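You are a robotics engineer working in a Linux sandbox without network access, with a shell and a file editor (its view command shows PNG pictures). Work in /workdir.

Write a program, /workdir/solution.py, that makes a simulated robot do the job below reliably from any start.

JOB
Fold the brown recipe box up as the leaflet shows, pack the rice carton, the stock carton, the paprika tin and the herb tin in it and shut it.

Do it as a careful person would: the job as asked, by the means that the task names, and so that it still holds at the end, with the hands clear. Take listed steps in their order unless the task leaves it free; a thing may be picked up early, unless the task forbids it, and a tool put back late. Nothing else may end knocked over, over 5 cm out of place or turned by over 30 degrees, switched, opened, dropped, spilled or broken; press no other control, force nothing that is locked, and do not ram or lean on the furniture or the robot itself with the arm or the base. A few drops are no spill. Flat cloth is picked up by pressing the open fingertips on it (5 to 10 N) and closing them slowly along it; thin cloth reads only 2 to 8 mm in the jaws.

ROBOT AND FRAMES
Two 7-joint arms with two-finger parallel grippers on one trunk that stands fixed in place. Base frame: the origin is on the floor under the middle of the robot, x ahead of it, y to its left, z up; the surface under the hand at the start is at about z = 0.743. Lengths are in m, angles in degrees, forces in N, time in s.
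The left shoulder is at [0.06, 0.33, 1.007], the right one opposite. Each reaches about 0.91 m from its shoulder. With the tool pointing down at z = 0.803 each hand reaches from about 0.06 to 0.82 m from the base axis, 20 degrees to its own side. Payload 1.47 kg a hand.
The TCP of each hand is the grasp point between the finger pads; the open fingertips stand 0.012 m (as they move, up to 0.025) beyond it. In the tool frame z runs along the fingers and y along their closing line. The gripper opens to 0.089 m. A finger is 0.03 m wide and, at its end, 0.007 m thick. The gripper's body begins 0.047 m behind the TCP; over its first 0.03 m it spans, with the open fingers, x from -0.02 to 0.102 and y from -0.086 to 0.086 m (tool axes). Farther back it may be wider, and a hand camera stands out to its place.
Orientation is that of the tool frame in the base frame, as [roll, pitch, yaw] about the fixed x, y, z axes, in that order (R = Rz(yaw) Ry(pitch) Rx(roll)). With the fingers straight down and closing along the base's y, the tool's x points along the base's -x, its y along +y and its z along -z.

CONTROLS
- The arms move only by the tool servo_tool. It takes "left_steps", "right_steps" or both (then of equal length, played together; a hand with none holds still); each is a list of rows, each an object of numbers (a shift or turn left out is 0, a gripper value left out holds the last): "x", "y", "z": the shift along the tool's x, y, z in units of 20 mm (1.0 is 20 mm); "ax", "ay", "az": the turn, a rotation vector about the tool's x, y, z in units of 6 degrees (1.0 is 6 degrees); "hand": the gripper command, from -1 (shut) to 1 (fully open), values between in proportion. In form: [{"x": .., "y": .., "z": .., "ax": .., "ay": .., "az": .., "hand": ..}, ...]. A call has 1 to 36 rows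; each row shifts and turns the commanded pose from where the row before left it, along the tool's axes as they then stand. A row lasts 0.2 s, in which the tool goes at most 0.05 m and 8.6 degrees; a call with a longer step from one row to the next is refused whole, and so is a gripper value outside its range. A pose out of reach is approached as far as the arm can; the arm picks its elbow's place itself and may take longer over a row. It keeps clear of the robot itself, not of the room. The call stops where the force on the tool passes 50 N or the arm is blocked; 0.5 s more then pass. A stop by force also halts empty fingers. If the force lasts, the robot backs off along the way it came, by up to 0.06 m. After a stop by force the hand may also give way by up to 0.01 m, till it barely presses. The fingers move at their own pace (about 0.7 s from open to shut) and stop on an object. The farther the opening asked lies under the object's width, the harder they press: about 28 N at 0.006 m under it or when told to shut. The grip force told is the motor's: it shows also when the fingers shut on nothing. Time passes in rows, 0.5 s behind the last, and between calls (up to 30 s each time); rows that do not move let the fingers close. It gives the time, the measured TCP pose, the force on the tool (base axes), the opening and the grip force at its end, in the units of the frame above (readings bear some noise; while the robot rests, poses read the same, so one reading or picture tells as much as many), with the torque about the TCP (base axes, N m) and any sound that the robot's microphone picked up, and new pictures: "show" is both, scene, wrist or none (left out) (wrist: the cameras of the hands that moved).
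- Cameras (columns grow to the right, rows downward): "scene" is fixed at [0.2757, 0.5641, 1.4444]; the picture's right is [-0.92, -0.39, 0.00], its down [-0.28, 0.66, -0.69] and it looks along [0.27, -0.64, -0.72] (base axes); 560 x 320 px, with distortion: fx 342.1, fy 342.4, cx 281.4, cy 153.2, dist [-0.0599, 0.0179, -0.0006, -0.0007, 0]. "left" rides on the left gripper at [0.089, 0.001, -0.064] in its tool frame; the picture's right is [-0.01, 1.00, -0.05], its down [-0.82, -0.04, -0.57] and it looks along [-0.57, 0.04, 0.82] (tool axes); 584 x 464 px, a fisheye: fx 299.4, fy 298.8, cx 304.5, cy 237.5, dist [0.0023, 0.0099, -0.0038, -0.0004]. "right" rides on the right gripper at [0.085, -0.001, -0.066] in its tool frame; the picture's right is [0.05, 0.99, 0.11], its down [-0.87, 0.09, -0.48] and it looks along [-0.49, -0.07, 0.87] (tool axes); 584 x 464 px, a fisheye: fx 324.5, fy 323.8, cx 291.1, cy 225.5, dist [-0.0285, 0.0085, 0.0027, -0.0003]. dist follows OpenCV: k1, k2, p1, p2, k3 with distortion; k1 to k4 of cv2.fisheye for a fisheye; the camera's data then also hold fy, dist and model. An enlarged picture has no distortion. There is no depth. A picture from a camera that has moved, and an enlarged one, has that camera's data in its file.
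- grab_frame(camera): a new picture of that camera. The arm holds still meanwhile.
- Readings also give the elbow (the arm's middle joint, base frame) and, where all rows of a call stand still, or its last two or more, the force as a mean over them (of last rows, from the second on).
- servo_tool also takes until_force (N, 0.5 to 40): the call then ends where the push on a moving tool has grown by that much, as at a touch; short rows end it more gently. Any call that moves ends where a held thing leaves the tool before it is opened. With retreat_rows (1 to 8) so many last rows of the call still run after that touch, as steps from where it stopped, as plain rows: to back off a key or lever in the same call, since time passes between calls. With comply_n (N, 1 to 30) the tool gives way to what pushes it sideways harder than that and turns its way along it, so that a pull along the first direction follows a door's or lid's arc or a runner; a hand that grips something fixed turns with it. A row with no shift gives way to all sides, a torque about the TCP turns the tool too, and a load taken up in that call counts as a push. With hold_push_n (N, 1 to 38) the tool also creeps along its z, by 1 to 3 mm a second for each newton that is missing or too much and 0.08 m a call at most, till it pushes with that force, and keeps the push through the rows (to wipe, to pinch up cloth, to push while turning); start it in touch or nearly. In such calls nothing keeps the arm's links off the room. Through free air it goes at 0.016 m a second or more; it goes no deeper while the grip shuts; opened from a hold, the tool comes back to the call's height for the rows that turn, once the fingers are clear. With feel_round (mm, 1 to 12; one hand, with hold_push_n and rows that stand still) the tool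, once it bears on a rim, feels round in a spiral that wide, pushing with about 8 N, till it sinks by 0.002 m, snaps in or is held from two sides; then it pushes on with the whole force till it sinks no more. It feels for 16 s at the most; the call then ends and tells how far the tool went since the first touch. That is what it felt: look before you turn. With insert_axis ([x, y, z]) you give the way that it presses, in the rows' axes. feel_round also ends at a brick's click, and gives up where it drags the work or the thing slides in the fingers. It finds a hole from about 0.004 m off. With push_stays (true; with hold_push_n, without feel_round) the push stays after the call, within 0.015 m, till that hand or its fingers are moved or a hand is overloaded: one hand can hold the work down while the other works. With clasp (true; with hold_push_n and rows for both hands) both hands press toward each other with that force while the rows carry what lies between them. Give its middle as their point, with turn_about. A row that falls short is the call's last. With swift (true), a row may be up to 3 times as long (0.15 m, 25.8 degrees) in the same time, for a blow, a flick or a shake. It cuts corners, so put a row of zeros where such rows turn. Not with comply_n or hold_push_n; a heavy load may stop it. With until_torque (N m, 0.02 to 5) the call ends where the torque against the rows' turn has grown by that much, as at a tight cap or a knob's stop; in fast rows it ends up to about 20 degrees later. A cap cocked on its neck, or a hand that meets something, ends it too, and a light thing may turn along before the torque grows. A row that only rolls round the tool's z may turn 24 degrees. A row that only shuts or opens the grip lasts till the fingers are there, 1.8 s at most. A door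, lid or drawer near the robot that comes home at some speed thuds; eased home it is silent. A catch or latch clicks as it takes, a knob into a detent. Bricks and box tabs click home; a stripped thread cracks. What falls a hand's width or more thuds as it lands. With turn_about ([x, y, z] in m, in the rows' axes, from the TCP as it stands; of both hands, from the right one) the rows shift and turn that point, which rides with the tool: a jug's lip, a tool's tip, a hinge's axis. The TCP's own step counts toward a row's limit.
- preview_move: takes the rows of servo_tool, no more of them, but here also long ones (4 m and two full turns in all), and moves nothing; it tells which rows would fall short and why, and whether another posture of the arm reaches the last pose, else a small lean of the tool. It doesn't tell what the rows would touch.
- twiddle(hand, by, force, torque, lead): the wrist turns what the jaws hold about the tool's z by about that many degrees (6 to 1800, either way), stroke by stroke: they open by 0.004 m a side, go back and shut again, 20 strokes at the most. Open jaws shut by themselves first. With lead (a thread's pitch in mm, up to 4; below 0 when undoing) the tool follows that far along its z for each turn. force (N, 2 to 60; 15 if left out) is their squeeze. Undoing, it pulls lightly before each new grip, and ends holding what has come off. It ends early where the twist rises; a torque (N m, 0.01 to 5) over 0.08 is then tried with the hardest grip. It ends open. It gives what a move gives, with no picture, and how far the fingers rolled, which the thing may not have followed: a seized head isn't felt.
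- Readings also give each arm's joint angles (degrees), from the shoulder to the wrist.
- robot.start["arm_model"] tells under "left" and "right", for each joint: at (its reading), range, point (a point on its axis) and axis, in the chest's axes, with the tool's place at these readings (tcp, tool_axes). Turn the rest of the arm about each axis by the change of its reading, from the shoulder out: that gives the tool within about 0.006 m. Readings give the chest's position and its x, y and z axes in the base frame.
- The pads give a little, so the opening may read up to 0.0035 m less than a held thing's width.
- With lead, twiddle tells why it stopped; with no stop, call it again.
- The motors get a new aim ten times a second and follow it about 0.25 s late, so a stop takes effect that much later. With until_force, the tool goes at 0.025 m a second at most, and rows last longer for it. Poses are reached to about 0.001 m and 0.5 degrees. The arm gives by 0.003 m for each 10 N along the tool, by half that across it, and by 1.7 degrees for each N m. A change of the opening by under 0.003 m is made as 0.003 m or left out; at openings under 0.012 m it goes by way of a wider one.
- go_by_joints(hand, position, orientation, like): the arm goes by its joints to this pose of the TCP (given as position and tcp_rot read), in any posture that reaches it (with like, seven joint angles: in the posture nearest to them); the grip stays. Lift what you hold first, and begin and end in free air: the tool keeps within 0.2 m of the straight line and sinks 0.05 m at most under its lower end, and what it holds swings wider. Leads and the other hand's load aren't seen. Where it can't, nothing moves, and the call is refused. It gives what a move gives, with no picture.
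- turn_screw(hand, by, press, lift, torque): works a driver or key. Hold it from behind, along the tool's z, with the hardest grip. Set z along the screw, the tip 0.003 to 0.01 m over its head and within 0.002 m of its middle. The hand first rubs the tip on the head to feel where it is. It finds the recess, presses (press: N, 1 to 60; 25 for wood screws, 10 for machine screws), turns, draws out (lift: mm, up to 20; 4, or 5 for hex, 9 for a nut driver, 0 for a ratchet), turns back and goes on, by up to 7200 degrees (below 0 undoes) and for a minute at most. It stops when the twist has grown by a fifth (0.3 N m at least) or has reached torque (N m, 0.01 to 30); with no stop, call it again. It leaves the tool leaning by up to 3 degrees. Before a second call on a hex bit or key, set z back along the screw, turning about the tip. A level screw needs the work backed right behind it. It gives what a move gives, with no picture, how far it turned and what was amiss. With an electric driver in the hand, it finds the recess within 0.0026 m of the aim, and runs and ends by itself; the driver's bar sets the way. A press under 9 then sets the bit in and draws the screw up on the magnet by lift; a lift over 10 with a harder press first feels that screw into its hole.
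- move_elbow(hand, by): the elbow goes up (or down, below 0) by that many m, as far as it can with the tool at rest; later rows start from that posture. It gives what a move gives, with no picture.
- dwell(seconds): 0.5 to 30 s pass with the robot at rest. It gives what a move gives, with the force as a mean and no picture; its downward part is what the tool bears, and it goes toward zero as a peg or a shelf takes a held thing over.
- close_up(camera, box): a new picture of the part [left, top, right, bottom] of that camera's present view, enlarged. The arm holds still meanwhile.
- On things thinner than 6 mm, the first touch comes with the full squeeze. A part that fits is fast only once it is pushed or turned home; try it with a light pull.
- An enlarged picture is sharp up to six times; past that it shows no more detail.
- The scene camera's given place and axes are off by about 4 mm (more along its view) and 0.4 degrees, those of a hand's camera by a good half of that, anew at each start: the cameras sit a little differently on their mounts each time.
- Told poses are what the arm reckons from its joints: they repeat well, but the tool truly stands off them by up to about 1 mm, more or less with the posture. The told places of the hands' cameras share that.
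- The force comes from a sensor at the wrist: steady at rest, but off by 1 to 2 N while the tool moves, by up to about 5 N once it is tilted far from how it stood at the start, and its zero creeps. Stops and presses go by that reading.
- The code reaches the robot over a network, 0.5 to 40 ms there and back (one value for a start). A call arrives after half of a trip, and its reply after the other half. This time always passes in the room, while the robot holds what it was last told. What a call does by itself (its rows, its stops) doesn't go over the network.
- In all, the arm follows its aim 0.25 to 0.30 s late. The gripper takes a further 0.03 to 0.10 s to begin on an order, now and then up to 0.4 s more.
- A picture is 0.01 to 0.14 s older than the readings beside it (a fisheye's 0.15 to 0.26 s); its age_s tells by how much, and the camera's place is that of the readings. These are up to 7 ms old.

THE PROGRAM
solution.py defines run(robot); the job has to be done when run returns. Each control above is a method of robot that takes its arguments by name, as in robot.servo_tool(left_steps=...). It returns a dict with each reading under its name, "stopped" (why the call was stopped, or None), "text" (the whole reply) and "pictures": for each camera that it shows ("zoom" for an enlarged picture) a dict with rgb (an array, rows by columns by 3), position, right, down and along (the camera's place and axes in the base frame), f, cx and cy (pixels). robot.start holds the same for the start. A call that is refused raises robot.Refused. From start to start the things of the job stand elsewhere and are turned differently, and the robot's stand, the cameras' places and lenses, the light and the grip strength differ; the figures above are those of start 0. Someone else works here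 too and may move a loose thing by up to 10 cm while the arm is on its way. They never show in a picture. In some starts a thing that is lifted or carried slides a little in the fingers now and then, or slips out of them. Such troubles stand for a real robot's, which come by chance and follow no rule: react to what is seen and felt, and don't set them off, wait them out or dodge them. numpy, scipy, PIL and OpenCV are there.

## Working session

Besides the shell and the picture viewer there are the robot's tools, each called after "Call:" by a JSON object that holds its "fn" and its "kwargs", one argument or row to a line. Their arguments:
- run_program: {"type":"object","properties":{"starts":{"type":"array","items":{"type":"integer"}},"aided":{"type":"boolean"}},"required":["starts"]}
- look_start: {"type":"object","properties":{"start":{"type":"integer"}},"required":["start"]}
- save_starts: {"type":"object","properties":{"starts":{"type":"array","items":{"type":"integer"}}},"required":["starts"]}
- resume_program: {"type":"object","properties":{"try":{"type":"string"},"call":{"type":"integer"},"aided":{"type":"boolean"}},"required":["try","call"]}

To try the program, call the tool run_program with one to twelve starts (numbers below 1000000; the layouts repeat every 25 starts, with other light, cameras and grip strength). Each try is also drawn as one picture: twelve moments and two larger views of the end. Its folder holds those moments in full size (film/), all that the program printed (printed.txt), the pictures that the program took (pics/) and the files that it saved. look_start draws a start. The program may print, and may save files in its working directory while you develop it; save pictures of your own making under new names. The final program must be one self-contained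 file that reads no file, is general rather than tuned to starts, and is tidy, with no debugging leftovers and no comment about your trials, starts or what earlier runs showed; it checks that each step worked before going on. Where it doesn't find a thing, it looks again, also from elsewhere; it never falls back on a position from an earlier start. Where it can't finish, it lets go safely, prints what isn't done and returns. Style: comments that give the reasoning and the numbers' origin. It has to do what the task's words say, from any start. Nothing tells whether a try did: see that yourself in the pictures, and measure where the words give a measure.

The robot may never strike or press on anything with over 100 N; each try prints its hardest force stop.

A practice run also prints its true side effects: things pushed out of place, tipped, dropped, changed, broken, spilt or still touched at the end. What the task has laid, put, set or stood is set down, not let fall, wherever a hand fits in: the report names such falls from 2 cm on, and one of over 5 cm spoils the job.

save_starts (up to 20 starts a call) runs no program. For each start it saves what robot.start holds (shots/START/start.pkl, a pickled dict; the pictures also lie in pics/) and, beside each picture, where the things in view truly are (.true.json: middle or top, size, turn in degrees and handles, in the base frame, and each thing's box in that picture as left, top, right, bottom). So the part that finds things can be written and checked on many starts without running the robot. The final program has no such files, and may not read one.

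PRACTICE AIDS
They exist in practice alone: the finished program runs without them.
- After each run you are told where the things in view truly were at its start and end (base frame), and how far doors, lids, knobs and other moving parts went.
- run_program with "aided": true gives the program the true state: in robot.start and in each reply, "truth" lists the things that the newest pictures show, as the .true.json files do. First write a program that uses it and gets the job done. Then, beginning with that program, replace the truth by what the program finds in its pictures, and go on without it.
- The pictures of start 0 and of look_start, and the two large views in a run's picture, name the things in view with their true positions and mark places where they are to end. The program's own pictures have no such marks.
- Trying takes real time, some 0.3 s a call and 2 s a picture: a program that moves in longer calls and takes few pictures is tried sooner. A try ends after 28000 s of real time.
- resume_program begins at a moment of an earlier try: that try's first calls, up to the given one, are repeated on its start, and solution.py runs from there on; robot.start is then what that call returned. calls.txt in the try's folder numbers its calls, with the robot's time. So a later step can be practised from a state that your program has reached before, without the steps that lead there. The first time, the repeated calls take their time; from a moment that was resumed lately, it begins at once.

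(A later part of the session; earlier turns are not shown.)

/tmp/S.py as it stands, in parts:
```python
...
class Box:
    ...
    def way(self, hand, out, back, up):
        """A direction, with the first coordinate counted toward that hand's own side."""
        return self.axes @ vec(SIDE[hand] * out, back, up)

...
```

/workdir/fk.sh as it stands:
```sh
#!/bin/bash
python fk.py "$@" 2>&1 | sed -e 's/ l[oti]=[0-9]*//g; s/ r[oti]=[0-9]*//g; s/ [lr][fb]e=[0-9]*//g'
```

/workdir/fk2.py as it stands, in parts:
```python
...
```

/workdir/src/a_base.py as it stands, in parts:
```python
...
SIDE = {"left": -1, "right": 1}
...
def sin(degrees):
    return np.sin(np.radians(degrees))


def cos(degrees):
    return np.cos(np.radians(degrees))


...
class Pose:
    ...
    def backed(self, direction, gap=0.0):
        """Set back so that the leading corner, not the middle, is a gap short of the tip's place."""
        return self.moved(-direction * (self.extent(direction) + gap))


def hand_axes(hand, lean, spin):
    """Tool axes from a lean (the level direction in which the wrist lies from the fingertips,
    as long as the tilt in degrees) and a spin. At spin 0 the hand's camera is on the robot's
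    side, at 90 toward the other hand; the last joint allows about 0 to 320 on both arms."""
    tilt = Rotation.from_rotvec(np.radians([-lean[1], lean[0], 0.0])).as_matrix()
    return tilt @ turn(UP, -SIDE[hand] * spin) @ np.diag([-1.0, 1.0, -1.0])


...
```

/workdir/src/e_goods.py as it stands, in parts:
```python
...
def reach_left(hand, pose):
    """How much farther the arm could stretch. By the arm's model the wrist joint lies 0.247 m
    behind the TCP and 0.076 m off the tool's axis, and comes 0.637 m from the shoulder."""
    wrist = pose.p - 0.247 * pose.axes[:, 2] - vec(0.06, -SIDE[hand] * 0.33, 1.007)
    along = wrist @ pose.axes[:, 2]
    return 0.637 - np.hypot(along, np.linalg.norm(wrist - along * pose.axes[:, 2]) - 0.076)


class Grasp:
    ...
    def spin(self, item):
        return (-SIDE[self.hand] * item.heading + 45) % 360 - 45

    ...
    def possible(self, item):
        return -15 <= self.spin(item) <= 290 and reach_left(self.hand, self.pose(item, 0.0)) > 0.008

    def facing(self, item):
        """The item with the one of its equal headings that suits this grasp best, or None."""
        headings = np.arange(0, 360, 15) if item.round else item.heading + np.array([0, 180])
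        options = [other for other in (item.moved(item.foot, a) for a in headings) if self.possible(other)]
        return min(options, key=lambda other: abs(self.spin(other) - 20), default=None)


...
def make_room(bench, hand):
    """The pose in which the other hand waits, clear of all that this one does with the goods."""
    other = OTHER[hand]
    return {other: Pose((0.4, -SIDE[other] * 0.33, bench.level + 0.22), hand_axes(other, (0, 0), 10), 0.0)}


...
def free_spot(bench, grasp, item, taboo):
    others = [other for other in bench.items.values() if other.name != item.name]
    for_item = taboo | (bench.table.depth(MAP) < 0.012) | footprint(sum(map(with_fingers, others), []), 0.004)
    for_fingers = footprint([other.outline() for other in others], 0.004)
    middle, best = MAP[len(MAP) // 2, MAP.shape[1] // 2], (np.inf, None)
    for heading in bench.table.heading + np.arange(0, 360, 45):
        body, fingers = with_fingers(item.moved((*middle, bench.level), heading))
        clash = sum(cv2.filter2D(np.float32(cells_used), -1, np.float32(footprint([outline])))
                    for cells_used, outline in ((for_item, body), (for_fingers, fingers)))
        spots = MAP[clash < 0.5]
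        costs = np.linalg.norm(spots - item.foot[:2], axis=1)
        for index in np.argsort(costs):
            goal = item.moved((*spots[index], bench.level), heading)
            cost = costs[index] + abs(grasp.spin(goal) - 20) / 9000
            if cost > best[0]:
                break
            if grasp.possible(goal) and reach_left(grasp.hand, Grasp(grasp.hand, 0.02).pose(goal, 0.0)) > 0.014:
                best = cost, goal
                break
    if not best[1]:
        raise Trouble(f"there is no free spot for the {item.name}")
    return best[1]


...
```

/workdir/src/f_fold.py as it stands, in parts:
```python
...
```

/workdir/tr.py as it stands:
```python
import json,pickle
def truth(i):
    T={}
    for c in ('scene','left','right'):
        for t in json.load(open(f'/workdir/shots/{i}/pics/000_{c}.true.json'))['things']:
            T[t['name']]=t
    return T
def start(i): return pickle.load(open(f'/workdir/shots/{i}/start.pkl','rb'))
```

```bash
    rubber grips card better than the table does."""
    arms, box = bench.arms, bench.box
    angle = wrap(goal.heading - box.heading)
    middle = box.at("left", 0, 0.02, 0)
    pair = box.moved(middle, -angle / 2)
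    bench.go({hand: pair.pose(hand, pair.at(hand, 0.118, 0, CARD + 0.004), spin=35) for hand in HANDS}, 0.05)
    for hand in HANDS:
        bench.press_down(hand, 14, 0.015)
    # The arms and the rubber give, so the card lags by some millimetres.
    shift = goal.at("left", 0, 0.02, 0) - middle
    shift += unit(shift + 1e-9) * min(0.004, np.linalg.norm(shift))
    angle += np.clip(angle, -1.5, 1.5)
    shares = sweep(0, 1, min(0.2, 0.012 / (np.linalg.norm(shift) + 0.002 * abs(angle))))
    arms.play({hand: [arms.aim[hand].turned(middle, UP, share * angle).moved(share * shift) for share in shares]
               for hand in HANDS})
    arms.play({hand: [arms.aim[hand].moved(UP * 0.02)] for hand in HANDS})
    bench.box = goal


def look_down(bench):
    """Finds the flat blank, whichever way it is turned."""
    x, y, _ = bench.box.at("left", 0, 0.04, 0)
    bench.go({hand: bench.overhead(hand, x - 0.07, 0.15 - SIDE[hand] * y, 20).moved(-UP * 0.08) for hand in HANDS})
    return bench.locate(HANDS)


def lay_out(bench):
    clear_the_way(bench)
    goal = work_places(bench)[0]
    for _ in range(10):
        box = look_down(bench)
        angle, (across, ahead, _) = abs(wrap(goal.heading - box.heading)), (box.origin - goal.origin) @ goal.axes
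        if angle < 1.5 and abs(across) < 0.01 and abs(ahead) < 0.004:
            return
        # The two hands keep clear of each other over a turn of 50 degrees.
        slide(bench, on_the_way(bench, goal, 1 / np.ceil(angle / 50 + 1e-6)))
    raise Trouble("the flat box does not slide to the table's edge")


# ---------------------------------------------------------------- front and back walls

# A crease keeps about half of the angle that it is bent to, and a tenth more after 20 s of
# holding. The flat ears stop the front and back walls at 135 degrees, so these stay near 73.
SET_TIME = 22
LEAST_WALL = 67


def raise_back_wall(bench, hand="left"):
    """A press on the overhanging front wall tips the blank up like a seesaw. The hand goes under
    the lid's wing, the other holds the floor down, and lid and back wall swing over together."""
    arms, box, other = bench.arms, bench.box, OTHER[hand]
    length, width, height = box.size
    radius, outside = height + 0.6 * width, box.way(hand, 0.06, 0, 0)

    def under(angle):
        # Nearly level fingers, 40 mm in from the wing's end: the wing's own crease is weak.
        tip = box.at(hand, length / 2 - 0.051 + 0.85 * height, width / 2 + radius * cos(angle), radius * sin(angle))
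        return box.pose(hand, tip, (72, 0), 100).backed(box.way(hand, 0, -sin(angle), cos(angle)))

    if box.folds.get("back", 0) < 40:
        overhang = -bench.table.depth(box.at(other, 0.03, -width / 2 - height, 0), slice(1))
        bench.go({other: bench.hover(other, 0.03, -width / 2 - height + 0.009 - FINGER_WIDTH / 2, (0, 0), 0),
                  hand: under(28).moved(outside)}, 0.07)
        # The finger overlaps the card by 9 mm and turns that lever by 30 degrees.
        arms.shift(other, -UP * (0.006 + (overhang - 0.009) * 0.58), step=0.003)
        if arms.force(other)[2] < 0.8:
            return
        arms.move(hand, under(28))
        arms.shift(other, UP * 0.034, step=0.005)
    else:
        bench.go({hand: under(28).moved(outside)})
        arms.move(hand, under(28))
    # The holding hand leans back, out of the lid's way, and comes down on the still tilted floor.
    bench.go({other: bench.hover(other, 0.03, -0.034, (0, -46), 25, 0.025)}, 0.05)
    arms.shift(other, -UP * 0.024, step=0.008)
    bench.press_down(other, 32, 0.025)
    arms.move(hand, *[under(angle) for angle in sweep(28, 138, 7)])
    arms.wait(SET_TIME)
    arms.move(hand, *[under(angle) for angle in sweep(138, 62, 8)], under(62).moved(outside))
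    box.folds["back"] = 74


def raise_front_wall(bench, extra, hand="right"):
    """The narrow side of the leaning fingers is a ramp under the overhanging edge, and carries
    the wall up and over. The other hand holds the floor right behind, so the box does not turn."""
    arms, box, other = bench.arms, bench.box, OTHER[hand]
    _, width, height = box.size

    def below(angle):
        radius = np.interp(angle, (60, 110), (height, height - 0.012))
        beyond = np.interp(angle, (0, 60, 110), (0.030, 0.016, 0.0))
        pose = box.pose(hand, box.at(hand, 0.024, -width / 2 - radius * cos(angle) - CARD / 2 * sin(angle),
                                     CARD / 2 + radius * sin(angle) - CARD / 2 * cos(angle)), FRONT_LEAN, 180)
        return pose.moved(pose.axes @ vec(-FINGER_WIDTH / 2, 0, beyond))

    first, away = max(0.0, box.folds.get("front", 0) - 10), -box.axes[:, 1]
    bench.go({other: bench.hover(other, 0.015, 0.015, (25, 0), 270), hand: below(first).moved(away * 0.02)})
    bench.press_down(other, 30, 0.02)
    arms.move(hand, below(first), step=0.005)
    over = [below(angle).moved(-away * extra * angle / 132) for angle in sweep(first, 132, 8)]
    arms.move(hand, *over)
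    arms.wait(SET_TIME)
    arms.move(hand, *over[:-5:-1], over[-4].moved(away * 0.055), step=0.01)
    box.folds["front"] = 72


def raise_walls(bench):
    for attempt in range(3):
        if bench.box.folds.get("back", 0) < LEAST_WALL:
            raise_back_wall(bench)
            bench.look(folds=("back", "lid"))
    for attempt in range(3):
        if bench.box.folds.get("front", 0) < LEAST_WALL <= bench.box.folds["back"]:
            raise_front_wall(bench, 0.003 + 0.005 * attempt)
            bench.look(folds=WALLS)
    if min(bench.box.folds.get(wall, 0) for wall in ("front", "back")) < LEAST_WALL - 4:
        raise Trouble("the front and back walls do not stay up")


# ---------------------------------------------------------------- the ears

def hold_front_wall(bench, hand):
    """Pinches the front wall, which sets it upright, takes the box to its place and holds it down."""
    arms, box, goal = bench.arms, bench.box, work_places(bench)[1]

    def pinch(box):
        return box.pose(hand, box.at(hand, box.length / 2 - 0.06, -box.width / 2, box.height - 0.03), spin=270)

    bench.go({hand: pinch(box).moved(box.way(hand, 0, -0.01, 0)).opened(0.05)})
    arms.move(hand, pinch(box).opened(0.02), pinch(box))
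    arms.wait(0.4)
    if not 0.0015 < arms.measured(hand).opening < 0.008:
        raise Trouble("the front wall is not between the fingers")
    arms.move(hand, pinch(goal), step=0.01)
    bench.press_down(hand, 10, 0.012)
    bench.box = goal


def let_go(bench, hand):
    """Takes the weight off a pinch before opening it, so that the hand does not lurch down."""
    bench.arms.press(hand, -UP, 1, 0.01, 0.006)
    bench.arms.move(hand, bench.arms.aim[hand].opened(0.045))


def fold_ear(bench, hand, wall, top, seconds):
    """Shut fingers, leaning outward over the flat side flap, push an ear round and into the box."""
    arms, box = bench.arms, bench.box
    end, tilt = (1, box.folds["back"] - 2) if wall == "back" else (-1, 90)
    up, inward = box.way(hand, 0, end * cos(tilt), sin(tilt)), box.way(hand, 0, -end * sin(tilt), cos(tilt))
    out = box.way(hand, 1, 0, 0)
    crease = box.at(hand, box.length / 2 - 0.0035, end * box.width / 2, CARD / 2) + 0.5 * box.height * up

    def behind(angle):
        tip = crease + (box.width / 2 - 0.0215) * (out * cos(angle) + inward * sin(angle))
        pose = box.pose(hand, tip, (52, -12) if wall == "back" else (48, 0), 90)
        return pose.backed(inward * cos(angle) - out * sin(angle), CARD / 2)

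    bench.go({hand: behind(-20).moved(out * 0.05)}, 0.05)
    arms.move(hand, *[behind(angle) for angle in sweep(-35, top, 15)])
    arms.wait(seconds)
    arms.move(hand, *[behind(angle) for angle in sweep(top, 50, 20)], behind(50).moved(out * 0.05))
    box.folds[f"{hand} {wall} ear"] = 87


def fold_ears(bench):
    """The front ears can be bent far enough to stay square at once. The back ones meet the floor
    sooner, because their wall leans, and are held for a while instead."""
    for hand in ("right", "left"):
        leaning = bench.box.folds["front"]
        hold_front_wall(bench, OTHER[hand])
        bench.box.folds["front"] = 90
        bench.look([hand])
        fold_ear(bench, hand, "front", 162, 1)
        fold_ear(bench, hand, "back", 148, 15)
        let_go(bench, OTHER[hand])
        bench.box.folds["front"] = leaning
        bench.look(folds=WALLS)


# ---------------------------------------------------------------- the side walls

def nudge_back_wall(bench, hand):
    """Folding the ears has pushed the back wall over; it is pulled forward again by an ear."""
    box = bench.box

    def on_ear(angle, opening):
        tip = box.at(hand, box.length / 2 - 0.002, box.width / 2 - 0.06 * cos(50 - angle), 0.06 * sin(50 - angle) - 0.018)
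        return box.pose(hand, tip, opening=opening)

    bench.go({hand: on_ear(0, 0.03)})
    bench.arms.move(hand, on_ear(0, 0.0))
    bench.arms.move(hand, *[on_ear(angle, 0.0) for angle in (7, 14, 21, 15, 9)], step=0.004)
    bench.arms.move(hand, on_ear(9, 0.03))


def clamp_ears(bench, hand):
    """One pinch takes the raised ends of both ears of a side. Pushing them down pulls both walls
    upright, by a degree for each 1.1 mm. The side wall only rolls in between walls that are just
    short of upright, so the pinch is taken as high as is needed for 86 degrees and ends on the floor."""
    arms, box = bench.arms, bench.box
    angles = box.folds["front"], box.folds["back"]
    drop = (box.width / 2 - 0.005) * np.radians(min(85 - np.mean(angles), 87 - max(angles)))

    def on_ears(height, opening):
        return box.pose(hand, box.at(hand, box.length / 2 - 0.0035, 0, CARD + height), opening=opening)

    bench.go({hand: on_ears(drop, 0.036)})
    arms.move(hand, on_ears(drop, 0.0))
    if not 0.0015 < arms.measured(hand).opening < 0.008:
        raise Trouble("the ears are not between the fingers")
    arms.move(hand, on_ears(-0.009, 0.0), step=0.003)
    box.folds.update(front=85, back=85)


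def beneath_side(box, hand, angle):
    """Shut fingers behind the side flap as it stands up; they come upright as it does."""
    leaning = np.clip((88 - angle) / 45, 0, 1)
    radius = box.height + 0.007 + np.interp(angle, (20, 60), (box.height - 0.013, 0.45 * box.height))
    tip = box.at(hand, box.length / 2 + radius * cos(angle) + FINGER_END * (1 - leaning),
                 (0.0235 - box.width / 2) * leaning, CARD / 2 + radius * sin(angle))
    pose = box.pose(hand, tip, (48 * leaning, 0), 90 * leaning)
    return pose.backed(box.way(hand, -sin(angle), 0, cos(angle)), CARD / 2)


def stand_side_up(bench, hand):
    """The other hand lifts the box by what it holds, this one goes under the side flap, the box
    is set down again and the flap is raised."""
    arms, box, other = bench.arms, bench.box, OTHER[hand]
    out, low = box.way(hand, 1, 0, 0), beneath_side(box, hand, 14)
    bench.go({hand: low.moved(out * 0.035 + UP * 0.02)})
    level = arms.measured(other).opened(0.0)
    tilted = level.turned(box.at(other, box.length / 2, 0, 0), box.axes[:, 1], SIDE[other] * 4)
    arms.move(other, tilted.moved(UP * 0.02), step=0.005)
    arms.move(hand, low.moved(out * 0.025), low)
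    arms.move(other, level, step=0.005)
    bench.press_down(other, 10, 0.012)
    arms.move(hand, *[beneath_side(box, hand, angle) for angle in sweep(14, 90, 6)])


def roll_side_in(bench, hand):
    """Shut fingers bend the inner wall over the ears. Then they open astride the wall: the inner
    pad swings the inner wall down, and the outer one closes in once it is below the wall's top."""
    arms, box = bench.arms, bench.box
    height, out, hinge = box.height, box.way(hand, 1, 0, 0), box.at(hand, box.length / 2, 0, CARD / 2)

    def on_flap(angle, distance):
        """A point of the inner wall's back; the 7 mm top strip takes most of the first 90 degrees."""
        top = min(0.85 * angle, 90)
        return (hinge + UP * height + 0.007 * (UP * cos(top) - out * sin(top))
                + distance * (UP * cos(angle) - out * sin(angle)) + CARD / 2 * (out * cos(angle) + UP * sin(angle)))

    def pushing(angle):
        tip = on_flap(angle, np.interp(angle, (40, 80), (0.47 * height, 0.042)))
        return box.pose(hand, tip + out * FINGER_END * np.interp(angle, (20, 45), (2, 1)))

    def astride(angle):
        pad = on_flap(angle, np.interp(angle, (80, 115, 150), (0.036, 0.039, height - 0.0085)))
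        pad = pad + UP * FINGER_END * max(0, cos(angle))
        opening = (hinge - pad) @ out + CARD / 2 + np.interp(angle, (105, 125), (0.013, 0.0))
        return box.pose(hand, pad + out * opening / 2, opening=opening)

    arms.move(hand, *[pushing(angle) for angle in sweep(0, 80, 8)])
    if np.linalg.norm(arms.force(hand)) < 0.7:
        raise Trouble(f"the {hand} side flap did not come up")
    arms.move(hand, astride(80), step=0.004)
    for first, last in ((80, 105), (105, 160)):
        arms.move(hand, *[astride(angle) for angle in sweep(first, last, 6)])
        if np.linalg.norm(arms.force(hand)) > 15:
            raise Trouble(f"the {hand} inner wall jams")
    # The tabs scrape along the floor over the last 20 degrees; a lift of 6 mm eases them.
    arms.move(hand, *[astride(angle).moved(UP * 0.0003 * (angle - 160)) for angle in sweep(160, 180, 4)])
    arms.move(hand, arms.aim[hand].opened(0.0))
    for _ in range(15):
        # Three layers of card, and the wall stays hooked.
        if arms.measured(hand).opening < 0.0105:
            break
        arms.shift(hand, UP * np.clip(arms.force(hand)[2] / 2500, -0.002, 0.002))
        arms.wait(0.6)
    if not 0.0075 < arms.measured(hand).opening < 0.0115:
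        raise Trouble(f"the {hand} inner wall does not close on its ears")
    bench.press_down(hand, 8, 0.02)
    box.folds.update({f"{hand} {panel}": 90 for panel in ("outer", "top", "inner", "front ear", "back ear")})


def seat_tabs(bench, hand):
    """Presses on the inner wall's top, harder and harder, until its two tabs click into the floor."""
    arms, box = bench.arms, bench.box
    bench.go({hand: box.pose(hand, box.at(hand, box.length / 2 - 0.007, 0, box.height + 0.012))}, 0.09)
    before = arms.heard.count("click")
    for newtons in (25, 33, 40):
        bench.press_down(hand, newtons, 0.024)
        if arms.heard.count("click") >= before + 2:
            break
    sunk = arms.measured(hand).tip[2] - bench.level < box.height + CARD
    arms.shift(hand, UP * 0.04)
    if not sunk:
        raise Trouble(f"the tabs of the {hand} side wall are not in their slots")


def fold_sides(bench):
    nudge_back_wall(bench, "left")
    bench.look(folds=WALLS)
    clamp_ears(bench, "left")
    for hand in ("right", "left"):
        bench.look([hand], spin=270 if hand == "right" else 0)
        stand_side_up(bench, hand)
        roll_side_in(bench, hand)
        let_go(bench, "left")
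    seat_tabs(bench, "left")
    let_go(bench, "right")
    seat_tabs(bench, "right")
    bench.look(folds=WALLS)


# ---------------------------------------------------------------- the lid

def fold_wing(bench, hand, top):
    """The other hand pinches the tuck flap from above, which steadies the lid and holds the box
    down. This one, nearly level, pushes the wing round and squeezes it against the lid."""
    arms, box, other = bench.arms, bench.box, OTHER[hand]
    length, width, height = box.size
    forward, out = box.way(hand, 0, -1, 0), box.way(hand, 1, 0, 0)
    back = width / 2 + height * cos(box.folds["back"])
    crease = box.at(hand, length / 2 - 0.0112, back, height + 0.6 * width)

    def at(angle, astride=True):
        pad = (crease + 0.66 * height * (out * cos(angle) + forward * sin(angle))
               + CARD / 2 * (out * sin(angle) - forward * cos(angle))
               - forward * FINGER_END * np.interp(angle, (50, 90), (1, 0)))
        opening = astride * ((pad - crease) @ forward + CARD / 2 + np.interp(angle, (100, 125), (0.012, 0.0)))
        pose = box.pose(hand, pad - forward * opening / 2, (78, 0), 90, opening)
        return pose.moved(-pose.axes[:, 0] * FINGER_WIDTH / 2)

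    pinch = box.pose(other, box.at(hand, 0.02, back, 1.9 * height + width - 0.028), (25, 0), 90)
    around = pinch.moved(-forward * 0.008).opened(0.06)
    bench.go({hand: at(-35, False).moved(out * 0.04), other: around}, 2 * height + width + 0.025)
    arms.move(other, around.opened(0.012), pinch)
    if arms.measured(other).opening < 0.0015:
        raise Trouble("the tuck flap is not between the fingers")
    bench.press_down(other, 14, 0.014)
    arms.move(hand, *[at(angle, False) for angle in sweep(-45, 85, 10)])
    arms.move(hand, at(85), step=0.005)
    arms.move(hand, *[at(angle) for angle in sweep(85, top, 8)])
    arms.wait(0.6)
    arms.move(hand, *[at(angle) for angle in sweep(top, 60, 10)], at(60).moved(out * 0.06))
    arms.press(other, -UP, 1, 0.012, 0.008)
    arms.move(other, pinch.opened(0.012), around)
    arms.move(other, around.moved(UP * 0.06), around.moved(UP * 0.06 - out * 0.12 + forward * 0.12))
    box.folds[hand + " wing"] = 93


def fold_wings(bench):
    for hand in ("right", "left"):
        bench.look(folds=WALLS)
        fold_wing(bench, hand, 171)


def shut_lid(bench, hand="left"):
    """The hand pulls the lid down by its tuck flap, and the wings slide in. With the box held at
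    the hinge, it bends the tuck down over the front wall and carries its tip up and over that
    wall, as the lid rises. Then the other hand presses the lid home."""
    arms, box, other = bench.arms, bench.look(folds=WALLS), OTHER[hand]
    length, width, height = box.size
    lid, tuck = width - CARD, 0.9 * height

    def from_hinge(forward, up):
        return box.at(hand, 0, width / 2 - forward, CARD / 2 + height + up)

    def finger(forward, up):
        return box.pose(hand, from_hinge(forward + FINGER_WIDTH / 2, up))

    def on_tuck(rise):
        radius = lid + tuck - 0.018
        return finger(radius * cos(rise) - FINGER_WIDTH * np.interp(rise, (0, 25), (0.5, 1)),
                      radius * sin(rise) + CARD / 2)

    def holder(forward, up):
        return box.pose(other, from_hinge(forward - FINGER_WIDTH / 2, up), (45, 0), 180).backed(-UP)

    def on_lid(rise):
        return holder(0.065 * cos(rise), 0.065 * sin(rise) - 0.001)

    on_wall = box.pose(other, box.at(other, length / 2 + 0.002, 0, height + 0.004), (45, 0), 180, 0.012)
    bench.go({other: on_wall.moved(box.way(other, 0.1, 0, 0.03)), hand: on_tuck(101).moved(box.way(hand, 0.15, -0.15, 0))})
    arms.move(other, on_wall, step=0.02)
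    arms.tare(other)
    bench.press_down(other, 12, 0.015)
    arms.move(hand, on_tuck(101).moved(box.way(hand, 0.15, 0, 0)), *[on_tuck(rise) for rise in sweep(106, 48, 5)])
    if np.linalg.norm(arms.force(hand)) > 3.2:
        raise Trouble("a wing of the lid has landed on a side wall")
    arms.move(hand, *[on_tuck(rise) for rise in sweep(48, 4, 4)])
    arms.move(other, on_wall.moved(UP * 0.02), holder(0.009, 0.02), holder(0.009, 0.006))
    arms.tare(other)
    bench.press_down(other, 12, 0.015)
    down = arms.aim[other]
    arms.move(hand, finger(lid + 0.7 * tuck + 0.005, 0.002), finger(lid + 0.7 * tuck, -0.74 * tuck), step=0.005)
    arms.play({hand: [finger(lid + 0.47 * tuck, -0.42 * tuck), finger(width + 0.016, 0.005), finger(width - 0.011, 0.005)],
               other: [down.moved(UP * rise) for rise in (0.0015, 0.0035, 0.004)]}, step=0.005)
    arms.move(other, on_lid(28), on_lid(21), step=0.006)
    arms.play({hand: [finger(width + 0.015, 0.005)], other: [on_lid(8)]}, step=0.004)
    arms.move(other, on_lid(-2), step=0.004)
    bench.press_down(other, 15, 0.01)
    arms.wait(SET_TIME)
    arms.shift(other, UP * 0.02, step=0.003)
    box.folds.update(front=90, back=90, lid=90, tuck=90)
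    if bench.look(folds=("lid",)).folds["lid"] < 85:
        raise Trouble("the lid does not stay down")


E
cat > src/g_run.py <<'E'
# ---------------------------------------------------------------- the job

STEPS = (
    ("finding the box and the goods", Bench.survey),
    ("laying the flat box out", lay_out),
    ("raising the front and back walls", raise_walls),
    ("folding the ears in", fold_ears),
    ("rolling the side walls in", fold_sides),
    ("packing the goods", pack),
    ("folding the lid's wings", fold_wings),
    ("shutting the lid", shut_lid),
)


def run(robot):
    bench = Bench(robot)
    for number, (_, step) in enumerate(STEPS):
        try:
            step(bench)
        except (Trouble, robot.Refused) as trouble:
            print(f"Stopped: {trouble}. Not done: {', '.join(name for name, _ in STEPS[number:])}.")
            break
    else:
        print("The box is folded, packed and shut.")
E
cat > fk2.py <<'E'
"""whole job in the stand-in, vision replaced by truth. args: edge y heading L W H first last"""
import rep,types,sys,time,numpy as np,traceback,os
from scipy.spatial.transform import Rotation as Rot
S=rep.load('a_base','b_box','c_vision','d_bench','e_goods','f_fold','g_run'); np.set_printoptions(precision=1,suppress=True,linewidth=200)
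exec(os.environ.get('X',''),S.__dict__)
edge,y,hd,L,W,H=map(float,sys.argv[1:7]); first,last=map(int,sys.argv[7:9]); z=.74; size=(L/1000,W/1000,H/1000)
folded=first>=5; x=edge+size[1]/2+size[2]-.038; x=max(x,.48) if folded else x
IT=[('rice carton',(.66,y+.27),(.104,.052,.031),.12),('stock carton',(.66,y-.27),(.066,.037,.027),.06),('paprika tin',(.74,y+.2),(.05,.05,.028),.04),('herb tin',(.74,y-.2),(.05,.05,.028),.04)]
F=rep.Fake(S,S.Box((x+(.04 if first<=1 else 0),y,z),hd+(20 if first<=1 else 0),size),edge=edge,folded=folded,mu_f=0.55,mu_c=0.35,items=[(n,(*p,z+s[2]/2),s,m) for n,p,s,m in IT],heading=hd,y=y)
b=S.Bench(F); T=S.Table.__new__(S.Table); w=lambda a:S.vec(S.cos(hd+a),S.sin(hd+a)); c=S.vec(edge,y)
T.heading=hd; T.front=c@w(0); T.edges=[(w(0),T.front),(w(90),c@w(90)-.38),(w(-90),c@w(-90)-.38),(w(180),-T.front-.52)]; b.table=T
def item(n):
    s=[i[2] for i in IT if i[0]==n][0]; d=F.d.body(n); R=d.xmat.reshape(3,3); return S.Item(n,d.xpos-[0,0,s[2]/2],np.degrees(np.arctan2(R[1,0],R[0,0])),s)
b.items={i[0]:item(i[0]) for i in IT}; b.box=F.truth()
def locate(hands,folds=()):
    t=F.truth(); b.box=S.Box(t.origin,t.heading,t.size,{**b.box.folds,**{k:t.folds[k] for k in folds}}); return b.box
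b.locate=locate; b.views=lambda h=0:[]; S.fit_item=lambda v,i,s:item(i.name)
for n in 'slide raise_back_wall raise_front_wall hold_front_wall fold_ear nudge_back_wall clamp_ears roll_side_in seat_tabs pack_item set_aside fold_wing shut_lid'.split():
    def wrap(f,n=n):
        def g(*a,**k):
            try: return f(*a,**k)
            finally: F.report(n,lim=.005)
        return g
    setattr(S,n,wrap(getattr(S,n)))
for h in S.HANDS: b.arms.reseat(h,b.overhead(h,.45,.27,90))
t=time.time()
try:
    for _,f in S.STEPS[first:last+1]: getattr(S,f.__name__)(b)
except Exception: print(traceback.format_exc()[-500:])
if last>=5:
    B=F.truth(); print([((item(i[0]).foot-B.origin)@B.axes*1000).round() for i in IT])
F.film()
E
python - <<'E'
s=open('/workdir/rep.py').read()
s=s.replace("folded=False,seed=0):","folded=False,seed=0,heading=0,y=0):\n        ty=y")
s=s.replace('''pos="{edge+.4} 0 {s.z-.02}" friction=".35" contype="8" conaffinity="7"/>''','''pos="{edge+.4*S.cos(heading)} {ty+.4*S.sin(heading)} {s.z-.02}" euler="0 0 {heading}" friction=".35" contype="8" conaffinity="7"/><geom name="plate" type="box" size=".15 .46 .05" pos=".01 0 .70" contype="8" conaffinity="7"/>''')
s=s.replace("for g in range(1,m.ngeom):","for g in range(2,m.ngeom):")
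s=s.replace("geom(n,bx(*[(-a/2,a/2) for a in sz]),","geom(n,ring(sz[0]/2,sz[0]/2,-sz[2]/2,n=36)+ring(sz[0]/2,sz[0]/2,sz[2]/2,n=36) if 'tin' in n else bx(*[(-a/2,a/2) for a in sz]),")
s=s.replace("r[h+'_width']=max(0,2*s.d.qpos[s.fq[h]])","r[h+'_width']=max(0,2*s.d.qpos[s.fq[h]]); r[h+'_grasp_force']=25*(r[h+'_width']>s.w[h]+.001)")
s=s.replace("r['sound']=s.sound","r['heard']=s.sound")
open('/workdir/rep.py','w').write(s)
E
export X='FRONT_LEAN=(0,-28)'; (python fk2.py .30 .04 6 196 126 57 1 4 > /tmp/a.txt 2>&1 &  python fk2.py .425 -.04 -6 226 146 67 1 4 > /tmp/b.txt 2>&1; wait); cut -c1-260 /tmp/a.txt; echo; cut -c1-260 /tmp/b.txt
```

```text
[slide] t=13 [380.6  39.6] 5.8 tilt0 
    touch L.pad/lbe:2.5 L.pad/lo:15.3 R.pad/floor:3.0 R.pad/ro:20.4 | near 
[raise_back_wall] t=57 [375.2  40.1] 8.0 tilt0 back=77
    touch R.pad/front:2.6 L.link/lw:4.0 R.pad/floor:36.5 L.pad/lw:5.7 R.mic/tuck:3.1 | near L.link/lw:-0 R.mic/tuck:-0
[raise_front_wall] t=102 [376.2  36.3] 10.1 tilt0 front=76 back=75
    touch R.pad/floor:34.5 L.pad/lw:0.1 L.pad/floor:35.8 R.pad/front:5.5 | near 
[hold_front_wall] t=113 [475.2  49.8] 6.0 tilt0 front=90 back=76
    touch L.pad/floor:31.8 L.pad/front:75.2 | near 
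[fold_ear] t=126 [475.3  50.1] 6.0 tilt0 front=90 back=75 rfe=84
    touch L.pad/front:87.9 R.pad/rfe:2.3 | near R.link/rfe:4 R.link/front:4
[fold_ear] t=149 [475.5  50.7] 6.0 tilt0 front=90 back=75 rfe=81 rbe=80
    touch L.pad/front:128.3 R.pad/rbe:9.4 | near L.link/front:5
[hold_front_wall] t=161 [475.3  49.1] 6.0 tilt0 front=90 back=76 rfe=81 rbe=78
    touch L.pad/front:70.7 R.pad/front:48.1 | near L.link/front:5
[fold_ear] t=174 [475.6  48.8] 5.9 tilt0 front=90 back=73 lfe=84 rfe=81 rbe=78
    touch R.pad/front:88.5 L.pad/lfe:3.4 | near L.link/lfe:4 L.link/front:4
[fold_ear] t=196 [475.9  48.9] 5.9 tilt0 front=90 back=74 lfe=81 lbe=79 rfe=81 rbe=78
    touch R.pad/front:123.0 L.pad/lbe:3.4 | near left/J.7:12 R.link/front:5
[nudge_back_wall] t=218 [478.9  50. ] 6.8 tilt0 front=76 back=79 lfe=81 lbe=81 rfe=81 rbe=78
    touch R.pad/front:69.5 L.pad/lbe:48.2 L.mic/lw:0.2 | near left/J.7:12 L.mic/lw:-0 L.mic/lid:0 L.link/lbe:5
[clamp_ears] t=238 [479.   49.9] 6.8 tilt0 front=83 back=83 lfe=90 lbe=90 rfe=81 rbe=78
    touch L.pad/lfe:28.2 L.pad/lbe:31.2 L.pad/floor:18.1 L.pad/lo:3.6 | near L.link/lfe:2 L.link/lbe:2
[roll_side_in] t=263 [479.6  50.4] 7.0 tilt0 front=84 back=84 lfe=90 lbe=90 ro=90 rt=90 ri=90 rfe=91 rbe=90
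    touch L.pad/floor:22.9 L.pad/lfe:30.3 L.pad/lbe:37.3 L.pad/lo:8.5 R.pad/ri:28.0 R.pad/ro:24.5 | near right/J.7:-1 L.link/lfe:2 L.link/lbe:2 R.link/ri:2 R.link/rt:3 R.link/ro:2
[roll_side_in] t=289 [480.3  49.8] 6.8 tilt0 front=85 back=85 lo=90 lt=90 li=90 lfe=89 lbe=89 ro=90 rt=90 ri=90 rfe=89 rbe=89
    touch L.pad/floor:12.9 L.pad/lfe:23.3 L.pad/lbe:32.7 L.pad/lo:25.4 R.pad/ro:27.3 R.pad/ri:28.0 L.pad/li:24.7 | near right/J.7:-3 L.link/lfe:2 L.link/lo:2 L.link/lt:3 L.link/lbe:2 L.link/li:2 R.link/ro:2 R.link/rt:3 R.link/ri:2
[seat_tabs] t=295 [480.3  49.8] 6.8 tilt0 front=85 back=85 lo=90 lt=90 li=90 lfe=89 lbe=89 ro=90 rt=90 ri=90 rfe=89 rbe=89
    touch L.pad/lo:23.8 L.pad/li:24.6 R.pad/ro:25.8 R.pad/ri:27.1 L.pad/lt:40.3 | near right/J.7:-1 L.link/lo:2 L.link/lt:3 R.link/ro:2 R.link/rt:3 R.link/ri:2
[seat_tabs] t=301 [480.3  49.7] 6.8 tilt0 front=85 back=85 lo=90 lt=90 li=90 lfe=89 lbe=89 ro=90 rt=90 ri=90 rfe=89 rbe=89
    touch R.pad/ro:24.7 R.pad/ri:24.7 R.pad/rt:41.0 | near right/J.7:-1 R.link/ro:2 R.link/ri:2 R.link/rt:3

[set_aside] t=15 [567.  -39.9] 14.0 tilt0 
    touch L.pad/rc:48.0 | near left/J.7:-7
[set_aside] t=24 [567.  -39.9] 14.0 tilt0 
    touch R.pad/sc:48.0 | near left/J.7:-7 right/J.7:-15
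[set_aside] t=36 [567.  -39.9] 14.0 tilt0 
    touch L.pad/pt:48.7 | near left/REACH:3 left/J.7:8 right/J.7:-9
[set_aside] t=46 [567.  -39.9] 14.0 tilt0 
    touch R.pad/ht:48.0 | near left/J.7:12 right/J.7:-3
[slide] t=55 [528.1 -40.8] -4.9 tilt0 
    touch L.pad/floor:9.7 L.pad/lo:14.8 R.pad/floor:11.4 R.pad/ro:16.9 | near left/J.7:12 right/J.7:-2
[raise_back_wall] t=99 [525.4 -41.3] -5.1 tilt0 back=76
    touch R.pad/front:4.6 L.link/lw:4.2 R.pad/floor:34.9 L.pad/lw:4.2 R.mic/tuck:2.1 | near left/REACH:-20 left/J.2:-1 left/J.4:-32 left/J.rate:-15 L.link/lw:-0 R.mic/lid:0 R.mic/tuck:-0
[raise_front_wall] t=144 [529.  -43.5] -3.2 tilt0 front=76 back=74
    touch R.pad/floor:31.5 L.pad/floor:38.8 R.pad/front:5.7 | near L.kn/front:4
[hold_front_wall] t=153 [528.  -39.1] -5.8 tilt0 front=90 back=75
    touch L.pad/floor:30.9 L.pad/front:58.3 | near 
[fold_ear] t=166 [527.4 -39.1] -6.1 tilt0 front=90 back=75 rfe=83
    touch L.pad/front:57.1 R.pad/rfe:2.4 R.link/front:1.6 | near R.link/rfe:1 R.link/front:-0
[fold_ear] t=188 [528.  -38.7] -5.9 tilt0 front=90 back=74 rfe=80 rbe=81
    touch L.pad/front:80.1 R.pad/rbe:3.8 R.cam/rw:1.1 | near R.cam/rw:-0
[hold_front_wall] t=199 [527.6 -40.2] -6.0 tilt0 front=90 back=75 rfe=80 rbe=79
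    touch L.pad/front:48.0 R.pad/front:48.1 | near 
[fold_ear] t=212 [527.1 -40.1] -5.8 tilt0 front=90 back=75 lfe=83 rfe=80 rbe=79
    touch R.pad/front:67.7 L.pad/lfe:2.5 L.link/front:0.8 | near L.link/lfe:1 L.link/front:-0
[fold_ear] t=234 [527.8 -40.6] -6.1 tilt0 front=90 back=74 lfe=80 lbe=80 rfe=80 rbe=79
    touch R.pad/front:88.7 L.pad/lbe:2.4 | near 
[nudge_back_wall] t=254 [534.  -42.4] -3.7 tilt0 front=76 back=78 lfe=80 lbe=82 rfe=80 rbe=79
    touch R.pad/front:48.0 L.pad/lbe:50.9 | near L.mic/lw:2 L.mic/lid:3 L.link/lbe:2
[clamp_ears] t=274 [534.  -42.6] -3.7 tilt0 front=83 back=83 lfe=90 lbe=90 rfe=80 rbe=79
    touch L.pad/lfe:26.4 L.pad/lbe:37.5 L.pad/floor:14.2 L.pad/lo:5.0 | near L.link/lfe:2 L.link/lbe:2
[roll_side_in] t=299 [534.7 -42.3] -3.5 tilt0 front=85 back=85 lfe=90 lbe=90 ro=90 rt=90 ri=90 rfe=90 rbe=90
    touch L.pad/floor:16.9 L.pad/lfe:30.3 L.pad/lbe:47.0 L.pad/lo:10.0 R.pad/ri:24.7 R.pad/ro:27.0 | near L.link/lfe:2 L.link/lbe:2 R.link/ri:2 R.link/rt:3 R.link/ro:2 R.link/rfe:5 R.link/rbe:5
[roll_side_in] t=324 [535.5 -42.9] -3.8 tilt0 front=85 back=85 lo=90 lt=90 li=90 lfe=89 lbe=89 ro=90 rt=90 ri=90 rfe=89 rbe=89
    touch L.pad/floor:12.4 L.pad/lfe:27.0 L.pad/lbe:31.9 L.pad/lo:24.0 R.pad/ro:27.4 R.pad/ri:27.7 L.pad/li:25.5 | near L.link/lfe:2 L.link/lbe:2 L.link/lo:2 L.link/lt:3 L.link/li:0 R.link/rfe:5 R.link/rbe:5 R.link/ro:2 R.link/rt:4 R.link/ri:2
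[seat_tabs] t=329 [535.5 -42.9] -3.8 tilt0 front=85 back=85 lo=90 lt=90 li=90 lfe=89 lbe=89 ro=90 rt=90 ri=90 rfe=89 rbe=89
    touch L.pad/lo:24.8 L.pad/li:25.5 R.pad/ro:28.0 R.pad/ri:28.7 L.pad/lt:34.0 | near L.link/lfe:5 L.link/lbe:5 L.link/lo:2 L.link/lt:4 L.link/li:2 R.link/rfe:5 R.link/rbe:5 R.link/ro:2 R.link/ri:2
[seat_tabs] t=334 [535.4 -42.7] -3.8 tilt0 front=85 back=85 lo=90 lt=90 li=90 lfe=89 lbe=89 ro=90 rt=90 ri=90 rfe=89 rbe=89
    touch R.pad/ro:25.2 R.pad/ri:25.9 R.pad/rt:34.0 | near R.link/rfe:5 R.link/rbe:5 R.link/ro:2 R.link/ri:2
```

```bash
cd /workdir && cat kin.py | head -40; python - <<'E'
import tr
for i in (0,5): 
    m=tr.start(i)['arm_model']['left']; print([j['range'] for j in m['joints']] if 'joints' in m else m)
E
```

```text
import numpy as np,pickle,tr
from scipy.spatial.transform import Rotation as Rot
MODEL=tr.start(24)['arm_model']
def rv(a,t):
    K=np.array([[0,-a[2],a[1]],[a[2],0,-a[0]],[-a[1],a[0],0]]); return np.eye(3)+np.sin(t)*K+(1-np.cos(t))*K@K
class Arm:
    def __init__(s,h,q=None):
        m=MODEL[h]; s.q0=np.radians(m['at']); s.P=np.array(m['point'])+[0,0,1.007]; s.A=np.array(m['axis']); s.A/=np.linalg.norm(s.A,axis=1)[:,None]
        s.t=np.array(m['tcp'])+[0,0,1.007]; s.R=Rot.from_matrix(np.array(m['tool_axes']).T).as_matrix(); s.lim=np.radians(m['range']); s.q=s.q0.copy() if q is None else np.radians(q)
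    def fk(s,q):
        R=np.eye(3); t=np.zeros(3); P=[];A=[]
        for p,a,d in zip(s.P,s.A,q-s.q0):
            P.append(R@p+t); A.append(R@a); r=rv(a,d); t=t+R@(p-r@p); R=R@r
        return R@s.t+t,R@s.R,np.array(P),np.array(A)
    def go(s,p,R,w=np.ones(7),n=4):
        p0,R0,_,_=s.fk(s.q); d=Rot.from_matrix(R@R0.T).as_rotvec()
        for k in list(range(1,n+1))+[n]:
            pt=p0+(p-p0)*k/n; Rt=Rot.from_rotvec(d*k/n).as_matrix()@R0
            x,X,P,A=s.fk(s.q); J=np.vstack([np.cross(A,x-P).T,A.T*.2]); e=np.r_[pt-x,Rot.from_matrix(Rt@X.T).as_rotvec()*.2]
            s.q=s.q+w*(J.T@np.linalg.solve((J*w)@J.T+1e-6*np.eye(6),e))
        return s.q
def log(run):
    L=[]
    with open(f'/workdir/runs/{run}/log.pkl','rb') as f:
        try:
            while 1: L.append(pickle.load(f))
        except EOFError: return L
if __name__=='__main__':
    np.set_printoptions(precision=0,suppress=True,linewidth=200)
    L=log('021_start24')
    for (n0,_,_,r0),(n,k,kw,r) in list(zip(L,L[1:]))[1:13]:
        a=Arm('left',r0['left_joint angles']); p,R,_,_=a.fk(a.q)
        for w in kw['left_steps']:
            p=p+R@[w['x'],w['y'],w['z']]*.02; R=R@Rot.from_rotvec(np.radians([w['ax'],w['ay'],w['az']])*6).as_matrix(); a.go(p,R)
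        print(n,np.array(r['left_joint angles']),np.degrees(a.q)-r['left_joint angles'])
{'at': [47.24, -10.02, -18.57, 116.12, -3.34, 73.42, -150.16], 'range': [[-175.0, 175.0], [-116.0, 118.0], [-175.0, 175.0], [-3.0, 181.0], [-175.0, 175.0], [-95.0, 178.0], [-175.0, 175.0]], 'point': [[0.06, 0.33, 0.0], [0.06, 0.33, 0.0], [0.0254, 0.3674, 0.2885], [0.0709, 0.3428, 0.2972], [0.3769, 0.1721, 0.2736], [0.3769, 0.1721, 0.2736], [0.4428, 0.1343, 0.1766]], 'axis': [[0.0, 0.0, -1.0], [0.7342, 0.6789, 0.0], [0.1181, -0.1277, -0.9848], [0.4831, 0.8738, -0.0554], [-0.8309, 0.4775, 0.2855], [0.4984, 0.867, 0.0004], [-0.0001, -0.0004, 1.0]], 'slides': [False, False, False, False, False, False, False], 'tcp': [0.4428, 0.1343, 0.0268], 'tool_axes': [[-1.0, 0.001, -0.0001], [0.001, 1.0, 0.0004], [0.0001, 0.0004, -1.0]]}
{'at': [82.95, -45.29, -60.71, 127.61, -38.69, 81.11, -141.54], 'range': [[-175.0, 175.0], [-116.0, 118.0], [-175.0, 175.0], [-3.0, 181.0], [-175.0, 175.0], [-95.0, 178.0], [-175.0, 175.0]], 'point': [[0.06, 0.33, 0.0], [0.06, 0.33, 0.0], [0.0344, 0.5367, 0.2061], [0.0821, 0.5244, 0.2244], [0.3842, 0.3455, 0.2313], [0.3842, 0.3455, 0.2313], [0.4435, 0.2979, 0.1344]], 'axis': [[0.0, 0.0, -1.0], [0.9924, 0.1228, 0.0], [0.0873, -0.7054, -0.7035], [0.4102, 0.6689, -0.6199], [-0.7724, 0.6162, 0.1538], [0.6233, 0.782, -0.0028], [0.0012, 0.0026, 1.0]], 'slides': [False, False, False, False, False, False, False], 'tcp': [0.4433, 0.2975, -0.0154], 'tool_axes': [[-1.0, 0.0017, 0.0012], [0.0017, 1.0, -0.0026], [-0.0012, -0.0026, -1.0]]}
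```

```bash
cd /workdir && python - <<'E'
s=open('src/f_fold.py').read()
s=s.replace("FRONT_LEAN","(0, -28)")
s=s.replace('''def raise_back_wall(bench, hand="left"):''','''def raise_back_wall(bench, hand):''')
s=s.replace('''        return box.pose(hand, tip, (72, 0), 100).backed(box.way(hand, 0, -sin(angle), cos(angle)))''','''        # The wrist trails toward the robot while the wing is far away.
        trail = np.interp(angle, (28, 75), (16, 0))
        pose = box.pose(hand, tip, (72 * cos(trail), -72 * sin(trail)), 100 + trail)
        return pose.backed(box.way(hand, 0, -sin(angle), cos(angle)))''')
s=s.replace("            raise_back_wall(bench)\n",'''            raise_back_wall(bench, "left" if bench.box.heading > 0 else "right")\n''')
open('src/f_fold.py','w').write(s)
s=open('src/e_goods.py').read()
s=s.replace('''        return -15 <= self.spin(item) <= 290 and reach_left(self.hand, self.pose(item, 0.0)) > 0.008''','''        """The last joint turns 175 degrees either way from where the camera faces away from the shoulder."""
        inward = np.degrees(np.arctan2(0.33 + SIDE[self.hand] * item.foot[1], item.foot[0] - 0.06))
        return abs(self.spin(item) + inward - 180) < 162 and reach_left(self.hand, self.pose(item, 0.0)) > 0.012''')
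s=s.replace("0.0)) > 0.014:","0.0)) > 0.018:").replace("hand_axes(other, (0, 0), 10)","hand_axes(other, (0, 0), 30)").replace("abs(self.spin(other) - 20)","abs(self.spin(other) - 30)").replace("abs(grasp.spin(goal) - 20)","abs(grasp.spin(goal) - 30)")
open('src/e_goods.py','w').write(s)
E
(Q=1 python fk2.py .30 .04 6 196 126 57 2 3 > /tmp/a.txt 2>&1 &  Q=1 python fk2.py .425 -.04 -6 226 146 67 2 2 > /tmp/b.txt 2>&1; wait); grep -v touch /tmp/a.txt | cut -c1-100; echo; cut -c1-260 /tmp/b.txt; (python fk2.py .30 .04 6 196 134 67 5 7 > /tmp/a.txt 2>&1 &  python fk2.py .425 -.04 -6 226 146 57 5 7 > /tmp/b.txt 2>&1; wait); cat /tmp/a.txt /tmp/b.txt | sed -e 's/ [lr][oti]=[0-9]*//g; s/ [lr][fb]e=[0-9]*//g' | cut -c1-260
```

```text
[raise_back_wall] t=47 [376.8  40.2] 8.1 tilt0 back=77
    q [  12   22  -30  132   82   86 -143] [  58   16    4  144 -103   39   -3]
[raise_front_wall] t=92 [380.1  39.5] 9.8 tilt0 front=76 back=76
    q [  0  15  39 146  64   9  71] [ 45  -1  19 153 -65  25 116]
[hold_front_wall] t=102 [475.1  49.9] 6.0 tilt0 front=90 back=76
    q [-21  20  55 136 -29  36 152] [ 40 -23   3 145   2  58 125]
[fold_ear] t=116 [475.3  50.2] 6.0 tilt0 front=90 back=75 rfe=84
    q [-21  20  55 136 -29  36 152] [  36   22  -32  133   74   64 -149]
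[fold_ear] t=138 [475.4  50.7] 6.0 tilt0 front=90 back=75 rfe=82 rbe=80
    q [-21  20  55 136 -29  36 152] [  31   31  -29  123   87   66 -157]
[hold_front_wall] t=150 [475.1  49.2] 6.0 tilt0 front=90 back=76 rfe=82 rbe=78
    q [-27 -32  50 141  27  63 102] [ 50  20  -7 124   4  36 124]
[fold_ear] t=163 [475.7  48.8] 5.8 tilt0 front=90 back=75 lfe=83 rfe=82 rbe=78
    q [  -1   10   -8  147   69   54 -151] [ 50  20  -7 124   4  36 124]
[fold_ear] t=185 [475.7  49.1] 6.0 tilt0 front=89 back=75 lfe=81 lbe=79 rfe=82 rbe=78
    q [  -3   19   -7  137   81   56 -163] [ 50  20  -7 124   4  36 124]

[raise_back_wall] t=47 [524.  -38.3] -5.1 tilt0 back=77
    touch L.pad/front:6.6 R.link/rw:3.0 L.pad/floor:34.6 R.pad/rw:4.5 L.mic/lid:1.5 L.mic/tuck:2.2 | near R.link/rw:-0 L.mic/lid:-0 L.mic/tuck:-0 L.plug/tuck:-29
    q [  62   28  -19  125 -113   22   -5] [  -5   41  -13   95   80   86 -126]
[raise_front_wall] t=92 [527.6 -40.4] -3.2 tilt0 front=76 back=75
    touch L.pad/floor:34.6 R.pad/front:6.9 | near L.body/front:-17 L.kn/front:4
    q [ 45  37 -17 106  56  40  73] [ 33   5  11 146 -65  24 108]
[pack_item] t=201 [627.3 425.4] -122.9 tilt87 front=85 back=85 tuck=13
    touch R.pad/sc:48.1 R.cam/rw:3.6 R.body/tuck:108.9 R.rod/tuck:1.0 R.rod/lid:3.8 R.kn/lid:0.2 R.cam/lid:19.9 L.link/tuck:1.3 L.pad/tuck:117.4 L.cam/R.wrist:165.4 R.wrist/L.cam:165.4 R.cam/tuck:6.6 L.body/R.wrist:131.6 R.wrist/L.body:131.6 R.kn/lw:8.3 L.pad/
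ile "/workdir/fk2.py", line 28, in <module>
    for _,f in S.STEPS[first:last+1]: getattr(S,f.__name__)(b)
                                      ~~~~~~~~~~~~~~~~~~~~~^^^
  File "/tmp/S.py", line 1030, in pack
    pack_item(bench, name)
    ~~~~~~~~~^^^^^^^^^^^^^
  File "/workdir/fk2.py", line 21, in g
    try: return f(*a,**k)
                ~^^^^^^^^
  File "/tmp/S.py", line 1025, in pack_item
    raise Trouble(f"the {name} could not be packed")
S.Trouble: the stock carton could not be packed

[array([-90.,  79.,   0.]), array([-398.,  517.,    0.]), array([-195.,   94.,   -0.]), array([-413.,  430.,   -0.])]
WARNING: Nan, Inf or huge value in QACC at DOF 0. The simulation is unstable. Time = 1119.7590.

[pack_item] t=67 [-3254.9  4354.2] -74.6 tilt70 front=85 back=85
    touch R.cam/tuck:0.4 R.pad/sc:48.0 R.cam/rw:0.2 R.rod/tuck:1.6 R.body/tuck:0.4 R.rod/lid:4.6 R.cam/lid:0.3 | near right/J.7:10 R.body/tuck:-0 R.body/lid:1 R.kn/lid:3 R.cam/lid:-0 R.cam/tuck:-0 R.rod/tuck:-0 R.cam/rw:-0
[pack_item] t=177 [-39683.   46980.7] 34.5 tilt42 front=85 back=85
    touch L.pad/pt:48.2 | near left/REACH:-7361 left/J.1:-112618 left/J.2:-58686 left/J.3:-107395 left/J.4:-101821 left/J.5:-44973 left/J.6:-36791 left/J.7:-111581 left/J.rate:-37501 left/J.base:-113
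[set_aside] t=802 [ 944. -276.] 23.2 tilt32 front=68 back=36-13 rw=-9-13
    touch R.pad/ht:51.6 L.cam/R.wrist:6.4 R.wrist/L.cam:6.4 L.cam/R.body:7.8 R.body/L.cam:7.8 R.pad/lfe:1.7 R.pad/front:2.6 | near left/REACH:-7165 left/J.1:-231825 left/J.2:-65365 left/J.3:-125124 left/J.4:-121120 left/J.5:-99210 left/J.6:-58133 left/J.7:-704
[pack_item] t=802 [ 944. -276.] 23.2 tilt32 front=68 back=36-13 rw=-9-13
    touch  | near 
              ~^^^^^^^^
  File "/tmp/S.py", line 1012, in pack_item
    set_aside(bench, name, footprint(bench.box.outlines(), 0.07))
    ~~~~~~~~~^^^^^^^^^^^^^^^^^^^^^^^^^^^^^^^^^^^^^^^^^^^^^^^^^^^^
  File "/workdir/fk2.py", line 21, in g
    try: return f(*a,**k)
                ~^^^^^^^^
  File "/tmp/S.py", line 917, in set_aside
    grasp = any_grasp(item)
  File "/tmp/S.py", line 846, in any_grasp
    raise Trouble(f"the {item.name} is out of reach")
S.Trouble: the herb tin is out of reach

[array([-577.,  -62.,   -0.]), array([ -81., -274.,   -0.]), array([-481.,  -16.,   -0.]), array([182., -55.,   0.])]
```

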